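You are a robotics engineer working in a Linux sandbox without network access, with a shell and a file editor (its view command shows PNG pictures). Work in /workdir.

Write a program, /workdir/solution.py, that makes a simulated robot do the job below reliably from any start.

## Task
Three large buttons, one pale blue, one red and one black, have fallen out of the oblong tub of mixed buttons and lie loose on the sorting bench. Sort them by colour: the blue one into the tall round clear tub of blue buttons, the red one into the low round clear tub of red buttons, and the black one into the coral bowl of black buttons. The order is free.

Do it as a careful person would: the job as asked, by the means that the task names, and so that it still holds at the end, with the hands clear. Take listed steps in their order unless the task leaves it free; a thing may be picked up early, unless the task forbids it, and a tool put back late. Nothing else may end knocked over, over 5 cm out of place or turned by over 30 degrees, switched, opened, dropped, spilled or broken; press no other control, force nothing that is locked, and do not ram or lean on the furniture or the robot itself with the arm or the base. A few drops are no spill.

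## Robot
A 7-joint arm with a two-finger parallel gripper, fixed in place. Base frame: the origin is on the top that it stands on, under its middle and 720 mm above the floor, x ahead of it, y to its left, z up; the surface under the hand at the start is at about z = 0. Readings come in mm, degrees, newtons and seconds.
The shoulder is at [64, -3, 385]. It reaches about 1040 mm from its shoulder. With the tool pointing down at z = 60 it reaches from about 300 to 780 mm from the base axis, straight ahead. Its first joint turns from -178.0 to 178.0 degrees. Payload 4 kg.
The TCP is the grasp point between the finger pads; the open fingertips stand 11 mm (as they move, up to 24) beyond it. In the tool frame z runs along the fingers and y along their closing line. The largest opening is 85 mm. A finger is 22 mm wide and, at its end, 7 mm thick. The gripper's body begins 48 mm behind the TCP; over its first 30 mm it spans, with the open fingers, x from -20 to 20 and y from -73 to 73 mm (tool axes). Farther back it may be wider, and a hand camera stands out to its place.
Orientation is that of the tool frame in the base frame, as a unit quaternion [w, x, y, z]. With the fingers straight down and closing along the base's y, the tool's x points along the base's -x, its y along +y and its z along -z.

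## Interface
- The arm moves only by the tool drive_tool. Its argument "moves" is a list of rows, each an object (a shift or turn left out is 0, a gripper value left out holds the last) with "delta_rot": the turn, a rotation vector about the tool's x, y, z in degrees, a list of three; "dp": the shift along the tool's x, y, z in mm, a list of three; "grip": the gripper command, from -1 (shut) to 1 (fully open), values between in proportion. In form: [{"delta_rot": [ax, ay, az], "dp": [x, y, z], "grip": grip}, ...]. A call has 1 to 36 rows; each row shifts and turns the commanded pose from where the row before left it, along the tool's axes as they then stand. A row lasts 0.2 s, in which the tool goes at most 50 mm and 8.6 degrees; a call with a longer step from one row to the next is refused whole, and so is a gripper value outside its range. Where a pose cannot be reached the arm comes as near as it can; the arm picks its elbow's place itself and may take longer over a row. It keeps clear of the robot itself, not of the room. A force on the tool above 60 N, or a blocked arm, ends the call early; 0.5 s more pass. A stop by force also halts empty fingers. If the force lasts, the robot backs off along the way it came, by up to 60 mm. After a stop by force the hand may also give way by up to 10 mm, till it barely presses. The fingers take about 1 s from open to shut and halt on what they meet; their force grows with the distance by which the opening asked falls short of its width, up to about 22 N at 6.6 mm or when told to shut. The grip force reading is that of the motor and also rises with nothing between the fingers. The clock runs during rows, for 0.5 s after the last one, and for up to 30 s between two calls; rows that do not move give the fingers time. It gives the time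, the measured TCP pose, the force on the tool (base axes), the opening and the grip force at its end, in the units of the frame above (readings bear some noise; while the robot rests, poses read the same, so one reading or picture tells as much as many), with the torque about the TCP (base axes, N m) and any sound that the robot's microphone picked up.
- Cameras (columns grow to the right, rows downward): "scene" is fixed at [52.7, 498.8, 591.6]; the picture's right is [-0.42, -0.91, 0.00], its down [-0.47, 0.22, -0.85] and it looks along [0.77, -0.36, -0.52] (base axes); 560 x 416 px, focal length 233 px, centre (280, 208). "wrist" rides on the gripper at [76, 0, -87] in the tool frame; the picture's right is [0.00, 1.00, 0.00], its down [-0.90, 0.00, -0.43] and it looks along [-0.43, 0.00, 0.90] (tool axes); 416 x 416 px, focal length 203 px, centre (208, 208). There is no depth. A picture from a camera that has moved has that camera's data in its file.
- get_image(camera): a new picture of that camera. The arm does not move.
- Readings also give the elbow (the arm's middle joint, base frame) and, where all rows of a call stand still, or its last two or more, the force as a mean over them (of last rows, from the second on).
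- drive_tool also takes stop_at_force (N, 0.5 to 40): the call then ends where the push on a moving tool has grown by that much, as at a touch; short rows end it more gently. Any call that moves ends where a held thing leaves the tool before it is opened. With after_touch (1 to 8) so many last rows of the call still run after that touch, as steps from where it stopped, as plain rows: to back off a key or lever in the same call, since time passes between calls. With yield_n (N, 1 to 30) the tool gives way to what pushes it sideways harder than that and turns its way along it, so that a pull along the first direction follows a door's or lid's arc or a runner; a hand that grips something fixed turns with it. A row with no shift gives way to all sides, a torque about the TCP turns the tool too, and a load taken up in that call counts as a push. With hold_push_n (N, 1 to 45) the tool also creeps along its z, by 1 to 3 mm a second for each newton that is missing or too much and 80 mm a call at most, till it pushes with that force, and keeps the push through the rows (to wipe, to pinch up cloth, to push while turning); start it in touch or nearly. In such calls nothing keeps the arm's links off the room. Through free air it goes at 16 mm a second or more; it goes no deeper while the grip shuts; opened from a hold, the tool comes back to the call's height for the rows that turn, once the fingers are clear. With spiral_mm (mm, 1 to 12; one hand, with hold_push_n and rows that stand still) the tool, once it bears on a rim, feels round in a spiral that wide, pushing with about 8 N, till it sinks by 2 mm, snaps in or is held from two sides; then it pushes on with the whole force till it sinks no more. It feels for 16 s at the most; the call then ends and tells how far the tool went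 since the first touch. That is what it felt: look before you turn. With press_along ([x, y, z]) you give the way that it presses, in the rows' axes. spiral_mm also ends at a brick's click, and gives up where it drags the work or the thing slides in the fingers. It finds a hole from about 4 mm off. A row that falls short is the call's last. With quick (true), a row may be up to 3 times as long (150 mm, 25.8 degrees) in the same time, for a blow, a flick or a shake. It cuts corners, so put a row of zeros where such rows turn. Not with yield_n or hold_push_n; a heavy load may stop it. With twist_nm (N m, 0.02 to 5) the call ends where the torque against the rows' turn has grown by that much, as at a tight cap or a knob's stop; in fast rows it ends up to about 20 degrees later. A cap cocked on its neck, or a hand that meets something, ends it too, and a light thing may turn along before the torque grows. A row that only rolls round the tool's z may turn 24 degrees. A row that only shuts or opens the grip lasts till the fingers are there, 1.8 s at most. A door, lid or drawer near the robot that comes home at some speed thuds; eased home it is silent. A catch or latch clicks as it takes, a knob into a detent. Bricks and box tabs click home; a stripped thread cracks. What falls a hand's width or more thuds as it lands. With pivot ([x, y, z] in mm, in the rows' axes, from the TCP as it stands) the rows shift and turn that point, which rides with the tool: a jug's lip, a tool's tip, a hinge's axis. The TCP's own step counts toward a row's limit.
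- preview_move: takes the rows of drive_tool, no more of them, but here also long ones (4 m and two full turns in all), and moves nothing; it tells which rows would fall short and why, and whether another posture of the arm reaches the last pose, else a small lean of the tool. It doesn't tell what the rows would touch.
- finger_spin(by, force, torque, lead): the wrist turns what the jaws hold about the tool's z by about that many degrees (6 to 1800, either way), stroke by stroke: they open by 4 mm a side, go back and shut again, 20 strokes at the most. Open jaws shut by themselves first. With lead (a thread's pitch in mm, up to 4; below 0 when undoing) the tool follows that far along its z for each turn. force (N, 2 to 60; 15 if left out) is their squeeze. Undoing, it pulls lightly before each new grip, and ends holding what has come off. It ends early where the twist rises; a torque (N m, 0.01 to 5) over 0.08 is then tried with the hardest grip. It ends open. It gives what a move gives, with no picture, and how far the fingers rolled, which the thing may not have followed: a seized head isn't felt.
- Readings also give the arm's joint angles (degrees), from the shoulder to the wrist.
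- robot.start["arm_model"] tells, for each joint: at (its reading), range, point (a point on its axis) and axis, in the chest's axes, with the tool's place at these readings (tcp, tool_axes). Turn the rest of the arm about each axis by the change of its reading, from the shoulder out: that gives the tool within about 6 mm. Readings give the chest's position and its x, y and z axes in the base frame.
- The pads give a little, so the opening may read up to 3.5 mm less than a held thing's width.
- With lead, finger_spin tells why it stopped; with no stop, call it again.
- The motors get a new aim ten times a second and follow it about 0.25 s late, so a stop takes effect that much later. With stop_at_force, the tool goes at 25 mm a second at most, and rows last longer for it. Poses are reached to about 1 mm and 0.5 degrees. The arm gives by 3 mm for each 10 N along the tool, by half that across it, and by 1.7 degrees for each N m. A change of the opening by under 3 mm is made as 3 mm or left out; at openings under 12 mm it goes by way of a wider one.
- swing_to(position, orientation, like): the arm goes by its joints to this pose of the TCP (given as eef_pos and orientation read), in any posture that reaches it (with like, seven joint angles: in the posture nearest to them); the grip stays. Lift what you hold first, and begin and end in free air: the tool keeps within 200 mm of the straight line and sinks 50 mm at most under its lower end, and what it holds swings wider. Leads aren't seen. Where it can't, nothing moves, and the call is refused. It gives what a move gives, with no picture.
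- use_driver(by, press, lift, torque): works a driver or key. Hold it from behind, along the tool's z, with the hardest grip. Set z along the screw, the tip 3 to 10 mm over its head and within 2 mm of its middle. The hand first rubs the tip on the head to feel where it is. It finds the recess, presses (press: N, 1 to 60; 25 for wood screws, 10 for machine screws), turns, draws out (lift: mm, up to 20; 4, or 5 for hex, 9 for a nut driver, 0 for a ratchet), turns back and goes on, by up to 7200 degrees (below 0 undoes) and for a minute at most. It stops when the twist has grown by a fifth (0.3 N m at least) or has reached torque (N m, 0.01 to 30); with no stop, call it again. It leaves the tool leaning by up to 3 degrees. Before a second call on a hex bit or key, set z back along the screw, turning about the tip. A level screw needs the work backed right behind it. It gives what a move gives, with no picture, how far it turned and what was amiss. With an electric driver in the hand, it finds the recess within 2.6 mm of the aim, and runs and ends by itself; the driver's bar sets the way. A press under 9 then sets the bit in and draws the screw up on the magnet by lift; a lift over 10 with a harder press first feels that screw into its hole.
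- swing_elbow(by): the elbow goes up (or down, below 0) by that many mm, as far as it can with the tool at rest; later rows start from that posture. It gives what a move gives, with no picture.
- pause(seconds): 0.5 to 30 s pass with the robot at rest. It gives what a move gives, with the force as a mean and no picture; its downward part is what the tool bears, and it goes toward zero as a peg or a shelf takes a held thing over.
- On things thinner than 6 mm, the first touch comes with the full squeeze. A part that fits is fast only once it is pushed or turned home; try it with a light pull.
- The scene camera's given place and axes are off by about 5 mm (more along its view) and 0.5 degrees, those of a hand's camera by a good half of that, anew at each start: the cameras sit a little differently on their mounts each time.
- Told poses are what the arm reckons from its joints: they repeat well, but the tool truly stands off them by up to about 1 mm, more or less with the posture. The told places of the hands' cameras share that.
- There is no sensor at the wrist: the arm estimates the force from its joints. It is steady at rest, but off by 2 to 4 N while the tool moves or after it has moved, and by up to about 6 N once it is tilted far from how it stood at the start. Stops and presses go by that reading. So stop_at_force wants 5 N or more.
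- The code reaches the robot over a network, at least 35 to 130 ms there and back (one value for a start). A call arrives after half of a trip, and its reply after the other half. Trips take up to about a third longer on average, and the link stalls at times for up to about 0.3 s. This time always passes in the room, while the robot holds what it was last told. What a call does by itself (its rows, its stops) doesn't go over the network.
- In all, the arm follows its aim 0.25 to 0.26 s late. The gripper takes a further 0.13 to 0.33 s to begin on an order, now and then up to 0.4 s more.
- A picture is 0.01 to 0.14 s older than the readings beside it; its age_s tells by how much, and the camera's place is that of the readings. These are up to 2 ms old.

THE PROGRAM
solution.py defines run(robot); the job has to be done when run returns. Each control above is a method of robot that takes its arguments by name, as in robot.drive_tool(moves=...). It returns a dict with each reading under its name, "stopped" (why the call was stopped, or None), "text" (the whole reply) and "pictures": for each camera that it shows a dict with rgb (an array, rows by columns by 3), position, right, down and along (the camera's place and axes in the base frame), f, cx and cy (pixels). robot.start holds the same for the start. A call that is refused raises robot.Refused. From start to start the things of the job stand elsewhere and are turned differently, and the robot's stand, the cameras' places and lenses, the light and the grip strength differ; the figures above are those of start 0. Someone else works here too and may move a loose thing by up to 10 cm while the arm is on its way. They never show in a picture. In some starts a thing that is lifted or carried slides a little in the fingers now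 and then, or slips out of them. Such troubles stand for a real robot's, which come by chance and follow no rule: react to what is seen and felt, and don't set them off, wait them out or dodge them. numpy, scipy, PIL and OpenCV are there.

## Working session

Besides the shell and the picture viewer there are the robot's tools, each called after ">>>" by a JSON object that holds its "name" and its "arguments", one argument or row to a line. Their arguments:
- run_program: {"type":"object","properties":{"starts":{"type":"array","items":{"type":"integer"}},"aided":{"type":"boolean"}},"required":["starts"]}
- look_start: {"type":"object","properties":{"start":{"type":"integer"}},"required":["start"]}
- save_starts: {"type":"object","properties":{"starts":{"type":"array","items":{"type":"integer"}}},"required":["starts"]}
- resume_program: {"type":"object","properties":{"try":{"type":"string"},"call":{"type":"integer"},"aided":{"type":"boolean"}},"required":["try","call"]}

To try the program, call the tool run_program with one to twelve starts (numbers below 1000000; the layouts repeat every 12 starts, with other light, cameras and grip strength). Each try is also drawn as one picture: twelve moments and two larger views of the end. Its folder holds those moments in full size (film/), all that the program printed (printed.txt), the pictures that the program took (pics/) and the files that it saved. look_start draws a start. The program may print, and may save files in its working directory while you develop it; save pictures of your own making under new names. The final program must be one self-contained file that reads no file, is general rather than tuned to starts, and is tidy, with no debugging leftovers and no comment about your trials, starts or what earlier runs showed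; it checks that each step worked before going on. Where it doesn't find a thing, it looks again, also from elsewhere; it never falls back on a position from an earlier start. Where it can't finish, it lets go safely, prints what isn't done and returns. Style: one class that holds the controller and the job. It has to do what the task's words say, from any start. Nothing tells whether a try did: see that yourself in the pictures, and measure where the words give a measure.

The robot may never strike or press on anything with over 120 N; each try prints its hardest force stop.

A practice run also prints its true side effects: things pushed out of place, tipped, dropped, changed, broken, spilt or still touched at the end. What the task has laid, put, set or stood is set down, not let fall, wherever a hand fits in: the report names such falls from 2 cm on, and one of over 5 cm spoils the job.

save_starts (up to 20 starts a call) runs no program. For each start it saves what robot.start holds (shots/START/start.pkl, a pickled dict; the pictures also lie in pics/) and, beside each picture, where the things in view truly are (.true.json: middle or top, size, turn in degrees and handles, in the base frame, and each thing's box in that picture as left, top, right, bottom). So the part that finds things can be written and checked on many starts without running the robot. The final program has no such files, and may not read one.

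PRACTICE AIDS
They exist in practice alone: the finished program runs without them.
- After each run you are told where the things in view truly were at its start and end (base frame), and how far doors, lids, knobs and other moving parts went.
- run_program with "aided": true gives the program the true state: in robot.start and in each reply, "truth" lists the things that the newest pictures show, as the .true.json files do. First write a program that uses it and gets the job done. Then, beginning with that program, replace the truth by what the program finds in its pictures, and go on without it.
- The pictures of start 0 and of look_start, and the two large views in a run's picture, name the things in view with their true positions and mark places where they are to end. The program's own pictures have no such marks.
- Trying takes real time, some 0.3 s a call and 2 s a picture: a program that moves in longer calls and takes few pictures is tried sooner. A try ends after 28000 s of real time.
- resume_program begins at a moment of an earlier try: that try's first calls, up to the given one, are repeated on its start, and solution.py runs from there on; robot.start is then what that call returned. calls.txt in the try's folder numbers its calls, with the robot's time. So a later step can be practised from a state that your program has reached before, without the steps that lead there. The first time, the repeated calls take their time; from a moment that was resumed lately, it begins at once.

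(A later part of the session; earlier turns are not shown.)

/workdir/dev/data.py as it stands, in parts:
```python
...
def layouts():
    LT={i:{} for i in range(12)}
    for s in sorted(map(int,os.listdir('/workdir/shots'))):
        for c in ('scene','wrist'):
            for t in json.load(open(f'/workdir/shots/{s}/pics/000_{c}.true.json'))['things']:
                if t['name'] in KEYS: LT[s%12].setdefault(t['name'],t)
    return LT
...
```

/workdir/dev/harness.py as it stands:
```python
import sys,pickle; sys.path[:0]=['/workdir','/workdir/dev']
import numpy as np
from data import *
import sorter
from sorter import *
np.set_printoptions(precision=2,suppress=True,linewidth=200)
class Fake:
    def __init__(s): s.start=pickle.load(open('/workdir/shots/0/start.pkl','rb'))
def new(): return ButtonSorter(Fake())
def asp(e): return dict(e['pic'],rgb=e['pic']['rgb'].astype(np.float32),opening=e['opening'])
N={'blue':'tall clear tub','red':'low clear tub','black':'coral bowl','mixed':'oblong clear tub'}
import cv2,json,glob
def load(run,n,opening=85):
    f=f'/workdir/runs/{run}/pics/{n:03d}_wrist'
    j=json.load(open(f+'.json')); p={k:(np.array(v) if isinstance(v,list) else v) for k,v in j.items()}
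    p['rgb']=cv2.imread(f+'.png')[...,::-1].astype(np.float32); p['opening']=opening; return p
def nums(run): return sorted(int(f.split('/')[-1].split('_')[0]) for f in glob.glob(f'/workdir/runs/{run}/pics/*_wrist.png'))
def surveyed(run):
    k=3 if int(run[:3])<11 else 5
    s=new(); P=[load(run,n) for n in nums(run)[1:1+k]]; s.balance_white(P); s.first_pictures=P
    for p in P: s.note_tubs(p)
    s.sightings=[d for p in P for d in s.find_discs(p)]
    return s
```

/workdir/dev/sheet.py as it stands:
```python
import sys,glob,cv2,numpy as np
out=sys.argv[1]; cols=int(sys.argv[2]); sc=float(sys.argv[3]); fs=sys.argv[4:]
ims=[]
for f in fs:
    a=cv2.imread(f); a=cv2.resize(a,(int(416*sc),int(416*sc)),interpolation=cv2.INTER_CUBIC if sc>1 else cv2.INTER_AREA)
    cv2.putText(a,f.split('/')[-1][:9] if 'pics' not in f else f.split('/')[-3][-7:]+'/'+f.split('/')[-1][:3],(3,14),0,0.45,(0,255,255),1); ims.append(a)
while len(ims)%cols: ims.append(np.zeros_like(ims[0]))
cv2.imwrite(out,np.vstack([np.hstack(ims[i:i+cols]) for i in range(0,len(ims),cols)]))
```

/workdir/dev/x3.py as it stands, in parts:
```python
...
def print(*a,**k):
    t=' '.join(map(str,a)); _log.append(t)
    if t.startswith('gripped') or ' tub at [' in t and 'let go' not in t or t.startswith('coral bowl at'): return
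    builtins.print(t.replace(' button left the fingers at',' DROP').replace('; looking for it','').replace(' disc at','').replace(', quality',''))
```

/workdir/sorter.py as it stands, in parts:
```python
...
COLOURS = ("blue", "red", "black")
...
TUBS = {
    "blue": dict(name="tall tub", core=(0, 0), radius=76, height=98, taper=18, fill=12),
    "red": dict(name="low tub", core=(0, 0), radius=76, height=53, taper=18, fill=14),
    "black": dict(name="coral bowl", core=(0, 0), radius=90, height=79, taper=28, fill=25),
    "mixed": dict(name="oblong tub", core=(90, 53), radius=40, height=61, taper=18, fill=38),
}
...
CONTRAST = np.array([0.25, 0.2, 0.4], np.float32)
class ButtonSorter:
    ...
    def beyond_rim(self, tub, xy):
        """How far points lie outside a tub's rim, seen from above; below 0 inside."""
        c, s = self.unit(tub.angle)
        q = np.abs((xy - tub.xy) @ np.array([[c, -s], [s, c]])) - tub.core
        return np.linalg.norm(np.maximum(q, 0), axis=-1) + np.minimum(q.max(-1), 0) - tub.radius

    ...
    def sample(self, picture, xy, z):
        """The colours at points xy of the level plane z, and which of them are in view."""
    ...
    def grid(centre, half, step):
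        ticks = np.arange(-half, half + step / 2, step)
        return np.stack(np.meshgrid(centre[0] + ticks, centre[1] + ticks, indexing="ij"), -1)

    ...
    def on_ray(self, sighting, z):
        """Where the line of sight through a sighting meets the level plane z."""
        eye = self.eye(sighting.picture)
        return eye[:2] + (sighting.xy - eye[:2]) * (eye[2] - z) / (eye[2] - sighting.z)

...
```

View /workdir/dev/s.png

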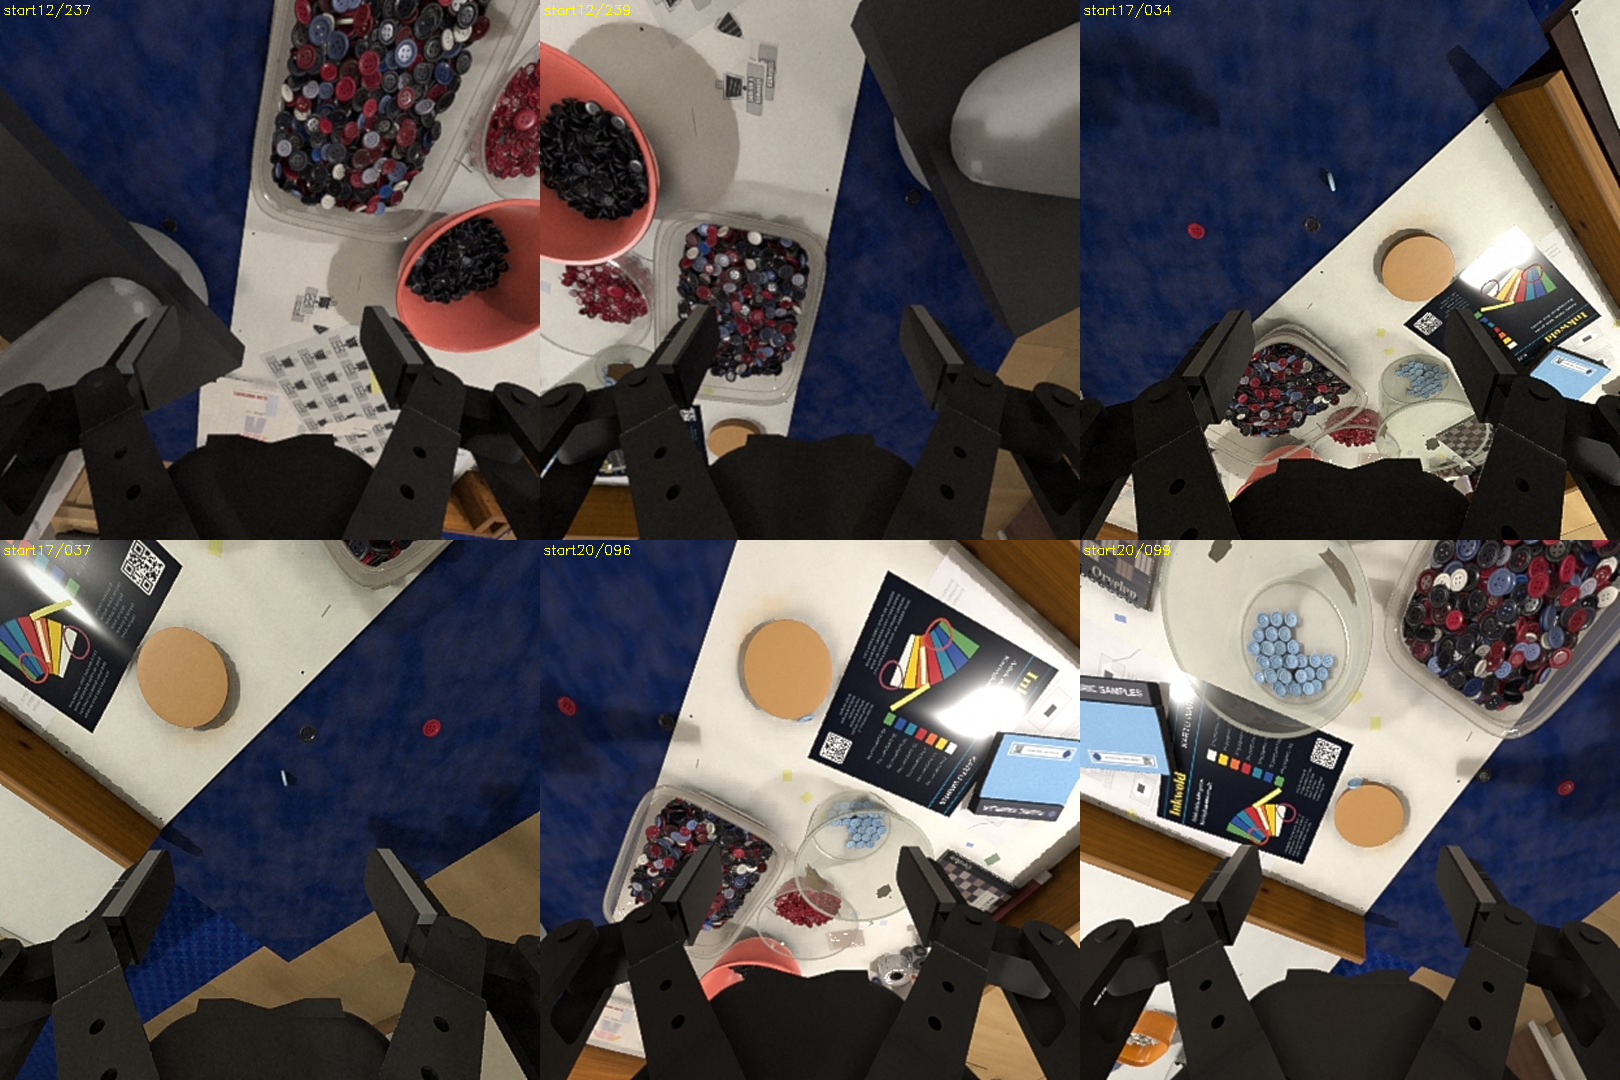

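```bash
cd /workdir; python3 dev/sheet.py dev/s.png 3 1.3 runs/012_start18/pics/{190,193,302,304,306}_wrist.png runs/012_start18/pics/005_wrist.png; cat runs/012_start18/printed.txt | tail -60
```

```text
blue [ 327 -333    4] 0.95
the blue DROP [ 401. -160.  142.]
blue [ 383 -197   -1] 0.68
the blue DROP [ 420. -111.  142.]
blue [ 460 -151   -1] 0.94
the blue DROP [453. -37. 142.]
blue [453 -84  -1] 0.93
the blue DROP [471.  -0. 142.]
blue [443 -26  -1] 0.93
   grasp roll -90 lean -18 off 7.1 rim 26 true [443.0, -25.0, -2.0] t 159
the blue DROP [469.   0. 142.]
blue [455 -30  -1] 0.85
   grasp roll 25 lean 30 off 7.4 rim 24 true [455.0, -30.0, -2.0] t 202
the blue DROP [425. -40.  66.]
blue [459 -26  -1] 0.80
   grasp roll 35 lean 30 off 7.4 rim 19 true [458.0, -26.0, -2.0] t 240
let go in the tall tub at [501.6  58.4  31.8]
red [ 541 -365   -5] 0.91
the red DROP [ 360. -120.  142.]
black [ 445 -193   -2] 0.90
the black DROP [ 741. -258.  141.]
black [ 722 -260   -6] 0.90
   grasp roll -70 lean 6 off 5.0 rim 62 true [722.0, -259.0, -6.0] t 432
the black DROP [ 829. -171.  142.]
black [ 757 -231   -6] 0.88
   grasp roll -55 lean 12 off 7.8 rim 33 true [757.0, -231.0, -6.0] t 464
the black DROP [834. -45. 141.]
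black [869 -57  -1] 0.80
   grasp roll 45 lean 36 off 6.9 rim 41 true [869.0, -57.0, -2.0] t 498
the black DROP [830. -69. 142.]
black [660 311  21] 0.16
blue button: in the tall tub
red button: NOT DONE, it was not found
black button: NOT DONE, it was not found
```

View /workdir/dev/s.png

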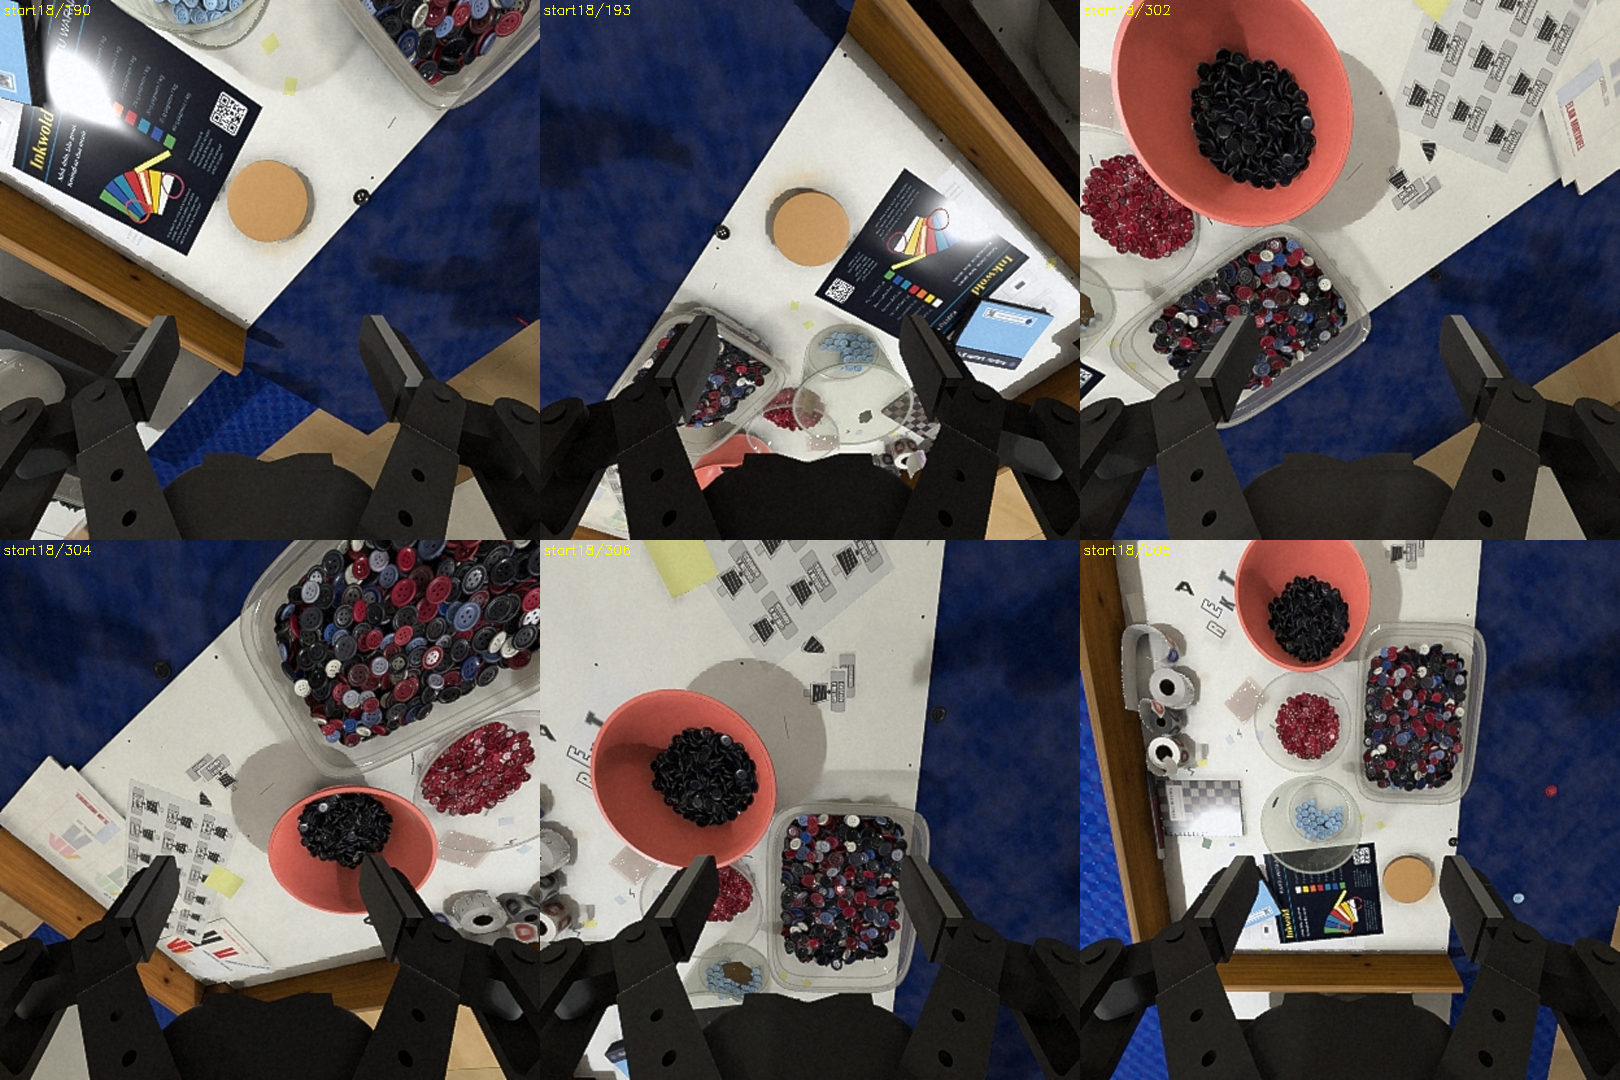

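```bash
cd /workdir/dev; cat data.py | head -60; cat t6.py; python3 - <<'E'
import json,glob
t=json.load(open(glob.glob('/workdir/shots/0/pics/*scene.true.json')[0]))
t=t['things'] if isinstance(t,dict) else t
for e in t: print(e['name'],[round(v) for v in e.get('centre',e.get('top',[]))],e.get('size'))
E
```

```text
import pickle,json,glob,os,numpy as np
KEYS=['extra large blue button','extra large red button','extra large black button','tall clear tub','low clear tub','coral bowl','oblong clear tub']
def layouts():
    LT={i:{} for i in range(12)}
    for s in sorted(map(int,os.listdir('/workdir/shots'))):
        for c in ('scene','wrist'):
            for t in json.load(open(f'/workdir/shots/{s}/pics/000_{c}.true.json'))['things']:
                if t['name'] in KEYS: LT[s%12].setdefault(t['name'],t)
    return LT
def shots():
    LT=layouts(); out=[]
    for s in sorted(map(int,os.listdir('/workdir/shots'))):
        d=pickle.load(open(f'/workdir/shots/{s}/start.pkl','rb'))
        out.append(dict(start=s,tag='start',pic=d['pictures']['wrist'],T=LT[s%12],opening=85,pos=d['eef_pos']))
    return out
def logs(pat='/workdir/runs/004_start*/log.pkl'):
    LT=layouts(); out=[]
    for f in sorted(glob.glob(pat)):
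        s=int(f.split('start')[1].split('/')[0])
        for e in pickle.load(open(f,'rb')):
            if e[0]=='wrist': out.append(dict(start=s,tag=e[6],pic=e[1],T={**LT[s%12],**e[7]},opening=e[5],pos=e[3]))
    return out
def project(p,P):
    P=np.asarray(P,float)-p['position']; d=P@p['along']
    return p['cx']+p['f']*(P@p['right'])/d, p['cy']+p['f']*(P@p['down'])/d
from harness import *
import sys
ims=[]
for r in sys.argv[1:]:
    s=surveyed(r); T=layouts()[int(r.split('start')[1])%12]
    xy=s.grid((500,0),500,2.5)[::-1,::-1]; im=np.zeros(xy.shape[:2]+(3,),np.uint8); best=np.full(xy.shape[:2],1e9)
    for p in s.first_pictures:
        c,seen=s.sample(p,xy,4); ray=np.concatenate([xy,np.full(xy.shape[:-1]+(1,),4.)],-1)-s.eye(p); d=ray@p['along']
        u=(p['cx']+p['f']*(ray@p['right'])/d-.5).astype(np.float32); v=(p['cy']+p['f']*(ray@p['down'])/d-.5).astype(np.float32)
        o=cv2.remap(p['rgb'][...,::-1].astype(np.uint8),u,v,1); dist=np.linalg.norm(ray[...,:2],axis=-1); m=seen&(dist<best); im[m]=o[m]; best[m]=dist[m]
    px=lambda p:(int((500-p[1])/2.5),int((1000-p[0])/2.5)); im=np.ascontiguousarray(im)
    g=s.grid((500,0),500,10.)[::-1,::-1]; h=s.hiding_ground(g,'black'); hm=cv2.cvtColor(cv2.resize((255-255*h).astype(np.uint8),im.shape[:2]),cv2.COLOR_GRAY2BGR)
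    for c,col in zip(COLOURS,[(255,200,0),(0,0,255),(0,200,0)]):
        b=np.array(T[f'extra large {c} button']['centre'],float); s.reading=dict(s.reading,eef_pos=b)
        rt=s.plan_route(c)
        for i in (im,hm): cv2.polylines(i,[np.array([px(p) for p in [b,*rt,s.tubs[c].xy]])],False,col,2)
    ims.append(np.vstack([im,hm]))
cv2.imwrite('s.png',np.hstack(ims))
extra large blue button [537, 401, 2] [20.0, 20.0, 4.0]
tall clear tub [607, 28, 53] [152.0, 152.0, 98.0]
extra large red button [332, 233, 2] [20.0, 20.0, 4.0]
low clear tub [510, -91, 30] [151.0, 151.0, 53.0]
extra large black button [399, 228, 2] [20.0, 20.0, 4.0]
coral bowl [391, -194, 43] [181.0, 178.0, 79.0]
```

```bash
cd /workdir/dev; python3 - <<'E'
from harness import *
s=new()
L=layouts()
for i in range(12):
    T=L[i]
    tubs={k:SimpleNamespace(**TUBS[k],xy=np.array(T[N[k]]['centre'][:2],float),angle=T[N[k]].get('turn',T[N[k]].get('yaw',0))) for k in N if N[k] in T}
    if i==0: print(T[N['mixed']] if N['mixed'] in T else None)
    if 'mixed' not in tubs: print(i,'no mixed'); continue
    m=tubs['mixed']
    print(i,'mixed',m.xy,m.angle,'gaps to mixed',[round(float(s.beyond_rim(m,tubs[k].xy))-tubs[k].radius) for k in COLOURS],'tall-low',round(np.linalg.norm(tubs['blue'].xy-tubs['red'].xy)-152),
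      [ (np.round(T[f'extra large {c} button']['centre']).astype(int).tolist(), round(min(float(s.beyond_rim(t,np.array(T[f'extra large {c} button']['centre'][:2]))) for t in tubs.values()))) for c in COLOURS if f'extra large {c} button' in T])
E
python3 t6.py 012_start12 012_start17 012_start18 012_start21
```

```text
{'name': 'oblong clear tub', 'centre': [382.0, 30.0, 34.0], 'size': [261.0, 187.0, 61.0], 'yaw': -137.0, 'tilt': 0, 'foot_top_z': [4.0, 65.0], 'box': [296, 222, 397, 284]}
0 mixed [382.  30.] -137.0 gaps to mixed [9, 7, 0] tall-low 2 [([537, 401, 2], 258), ([332, 233, 2], 90), ([399, 228, 2], 59)]
1 mixed [453.  30.] -137.0 gaps to mixed [8, 6, 0] tall-low 0 [([564, 348, 2], 193), ([431, 224, 2], 67), ([496, 233, 2], 64)]
2 mixed [453.  30.] -137.0 gaps to mixed [8, 6, 0] tall-low 0 [([547, 309, 2], 150), ([437, 207, 2], 49), ([578, 198, 6], 76)]
3 mixed [453.  30.] -137.0 gaps to mixed [8, 6, 0] tall-low 0 [([426, 372, 2], 208), ([377, 294, 2], 155), ([501, 274, 2], 105)]
4 mixed [382.  30.] -137.0 gaps to mixed [9, 6, 0] tall-low 1 [([498, 386, 2], 230), ([351, 190, 2], 45), ([414, 232, 2], 62)]
5 mixed [453.  30.] -137.0 gaps to mixed [8, 6, 0] tall-low 0 [([476, 424, 2], 254), ([370, 279, 2], 147), ([515, 290, 2], 123)]
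6 mixed [ 659. -101.] -2.0 gaps to mixed [9, 6, 0] tall-low 2 [([327, -333, -6], 261), ([541, -365, -6], 176), ([445, -193, -2], 89)]
7 mixed [417.  65.] -137.0 gaps to mixed [9, 6, 0] tall-low 2 [([546, 375, 2], 192), ([327, 346, 2], 177), ([466, 274, 2], 71)]
8 mixed [453.  30.] -137.0 gaps to mixed [8, 6, 0] tall-low 0 [([541, 429, 2], 264), ([390, 274, 2], 131), ([494, 228, 2], 59)]
9 mixed [453. 100.] -137.0 gaps to mixed [8, 6, -1] tall-low 1 [([531, 431, 2], 196), ([356, 383, 2], 182), ([502, 305, 2], 67)]
10 mixed [453.  30.] -137.0 gaps to mixed [8, 6, 0] tall-low 0 [([509, 371, 2], 202), ([379, 235, 2], 107), ([465, 233, 2], 64)]
11 mixed [417.  -6.] -137.0 gaps to mixed [9, 6, -1] tall-low 2 [([445, 377, 2], 243), ([319, 274, 2], 181), ([508, 245, 2], 123)]
```

View /workdir/dev/s.png

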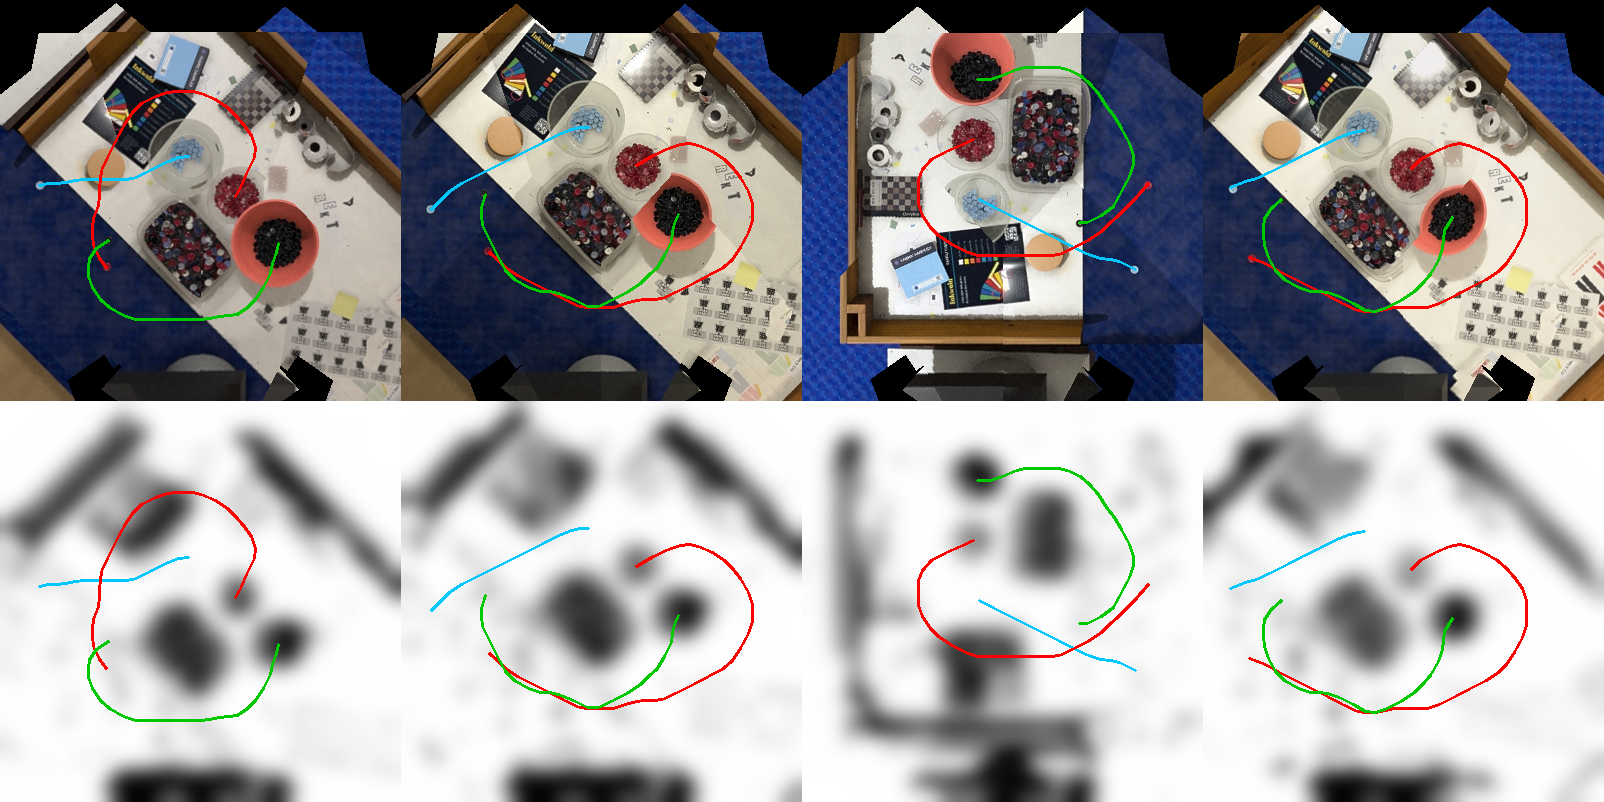

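```bash
cd /workdir/dev; cat > t7.py <<'E'
from harness import *
import sys,time
ims=[]
for r in sys.argv[1:]:
    s=surveyed(r); step=4.
    xy=s.grid((500,0),500,step)[::-1,::-1]
    dev=[];ok=[]
    for p in s.first_pictures:
        z=s.level+4
        c,seen=s.sample(p,xy,z)
        q=np.clip(c/CONTRAST*12+[80,80,0],0,255).astype(np.uint8)
        d=(q-cv2.medianBlur(q,33).astype(float))/12
        for t in s.tubs.values():
            for h in (0.5,1):
                seen=seen&(s.beyond_rim(t,s.on_ray(SimpleNamespace(picture=p,xy=xy,z=z),z+h*t.height))>8)
        dev.append(np.linalg.norm(d*[2,2,0.7],axis=-1)); ok.append(seen)
    dev=np.array(dev); ok=np.array(ok)
    m=np.where(ok,dev,np.nan); med=np.nan_to_num(np.nanmedian(m,0),nan=3)
    a=np.clip(med/2.5,0,1); b=ndimage.gaussian_filter((med>0.9)*1.,15/step)
    f=lambda v:cv2.resize((255-255*v).astype(np.uint8),(400,400))
    ims.append(np.vstack([f(a),f(b)]))
cv2.imwrite('s.png',np.hstack(ims))
E
python3 t7.py 012_start12 012_start17 012_start18 012_start21 2>&1 | grep -v -i warn
```

```text
  m=np.where(ok,dev,np.nan); med=np.nan_to_num(np.nanmedian(m,0),nan=3)
```

View /workdir/dev/s.png

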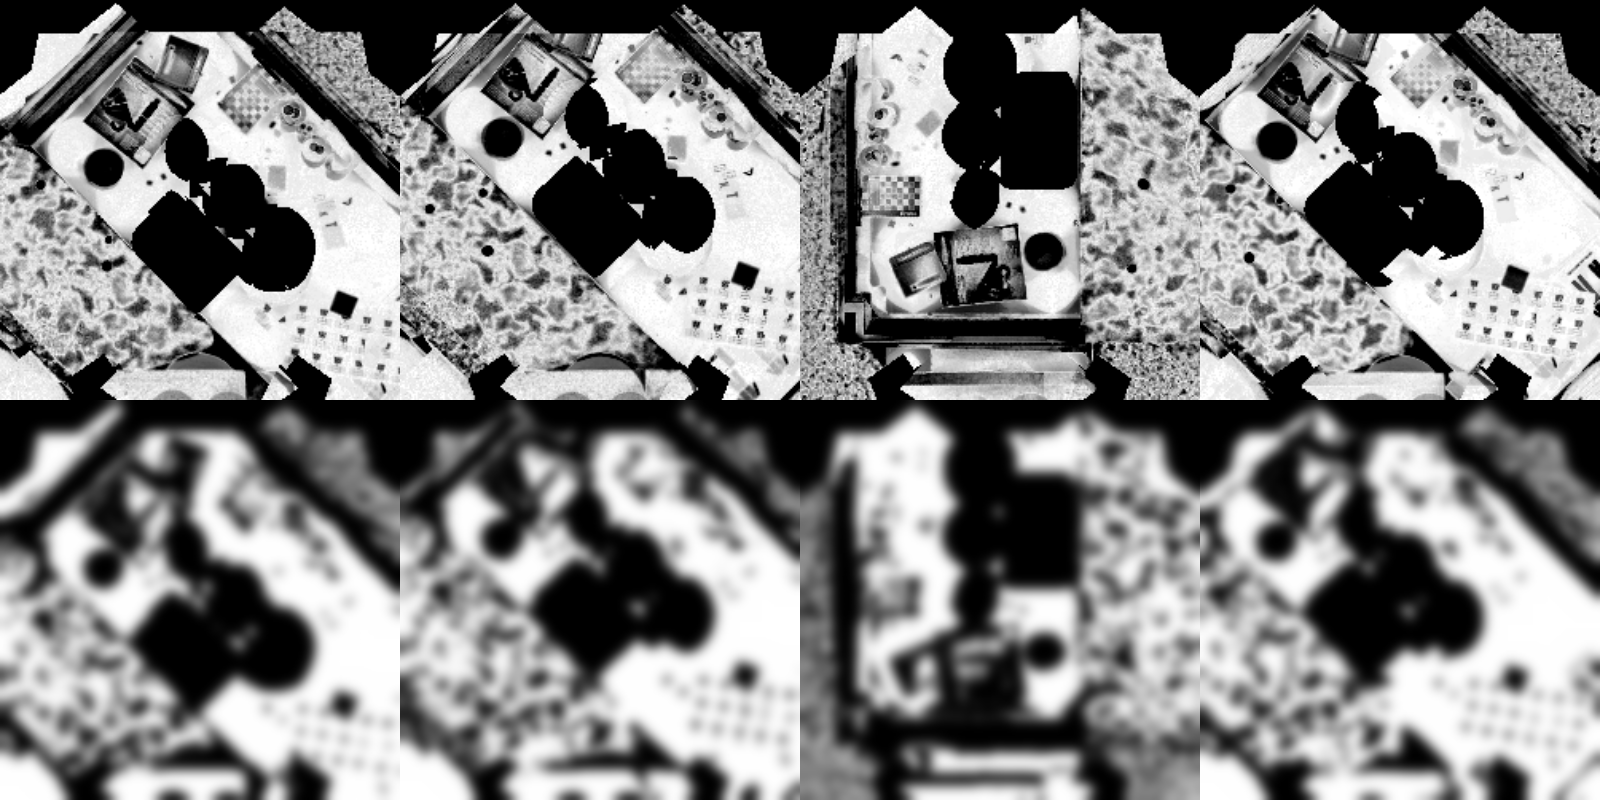

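```bash
cd /workdir/dev; cat > t7.py <<'E'
from harness import *
import sys,time,warnings
warnings.simplefilter('ignore')
ims=[]
for r in sys.argv[1:]:
    s=surveyed(r); step=4.
    xy=s.grid((500,0),500,step)[::-1,::-1]
    dev=[];ok=[]
    for p in s.first_pictures:
        z=s.level+4
        c,seen=s.sample(p,xy,z)
        light=np.exp(c[...,2:]); lin=np.concatenate([c[...,:2]*light,0.25*light],-1)
        q=np.clip(lin+128,0,255).astype(np.uint8)
        d=(q-cv2.medianBlur(q,33).astype(float))
        d[...,0]*=1-0.6*np.clip(c[...,0]/0.5,0,1)
        for t in s.tubs.values():
            for h in (0.5,1):
                seen=seen&(s.beyond_rim(t,s.on_ray(SimpleNamespace(picture=p,xy=xy,z=z),z+h*t.height))>8)
        dev.append(np.linalg.norm(d,axis=-1)); ok.append(seen)
    dev=np.array(dev); ok=np.array(ok)
    m=np.where(ok,dev,np.nan); med=np.nan_to_num(np.nanmedian(m,0),nan=30)
    a=np.clip(med/30,0,1); b=ndimage.gaussian_filter((med>12)*1.,15/step)
    f=lambda v:cv2.resize((255-255*v).astype(np.uint8),(400,400))
    ims.append(np.vstack([f(a),f(b)]))
cv2.imwrite('s.png',np.hstack(ims))
E
python3 t7.py 012_start12 012_start17 012_start18 012_start21 2>&1
```

```text
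(no output)
```

View /workdir/dev/s.png

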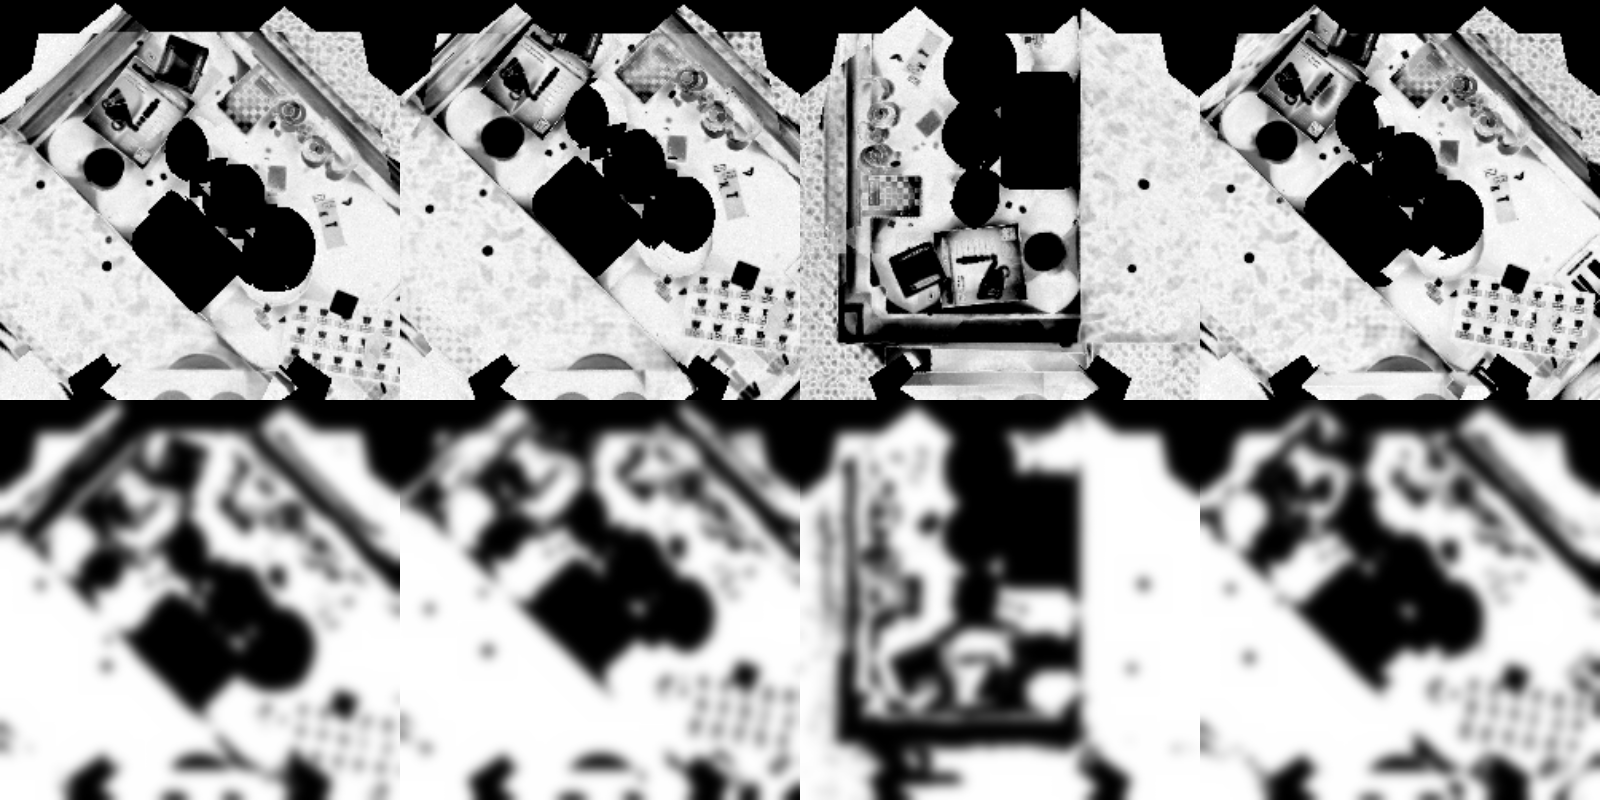

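```bash
cd /workdir/dev; cat > t7.py <<'E'
from harness import *
import sys,time,warnings
warnings.simplefilter('ignore')
ims=[]
for r in sys.argv[1:]:
    s=surveyed(r); step=5.
    xy=s.grid((500,0),500,step)[::-1,::-1]
    plain=known=0
    for p in s.first_pictures:
        z=s.level+4
        c,seen=s.sample(p,xy,z)
        blue,red,light=np.moveaxis(c,-1,0)
        board=(np.hypot(blue,red)<0.06)&(light>np.percentile(light[seen],90)-0.55)&(ndimage.maximum_filter(light,5)-ndimage.minimum_filter(light,5)<9)
        mat=(blue>0.35)&(red<0.1)
        for t in s.tubs.values():
            for h in (0.5,1):
                seen=seen&(s.beyond_rim(t,s.on_ray(SimpleNamespace(picture=p,xy=xy,z=z),z+h*t.height))>8)
        plain=plain+(seen&(board|mat)); known=known+seen
    a=1-plain/np.maximum(known,1)
    b=ndimage.gaussian_filter(a,15/step)
    f=lambda v:cv2.resize((255-255*v).astype(np.uint8),(400,400))
    ims.append(np.vstack([f(a),f(b)]))
cv2.imwrite('s.png',np.hstack(ims))
E
python3 t7.py 012_start12 012_start17 012_start18 012_start21 2>&1
```

```text
(no output)
```

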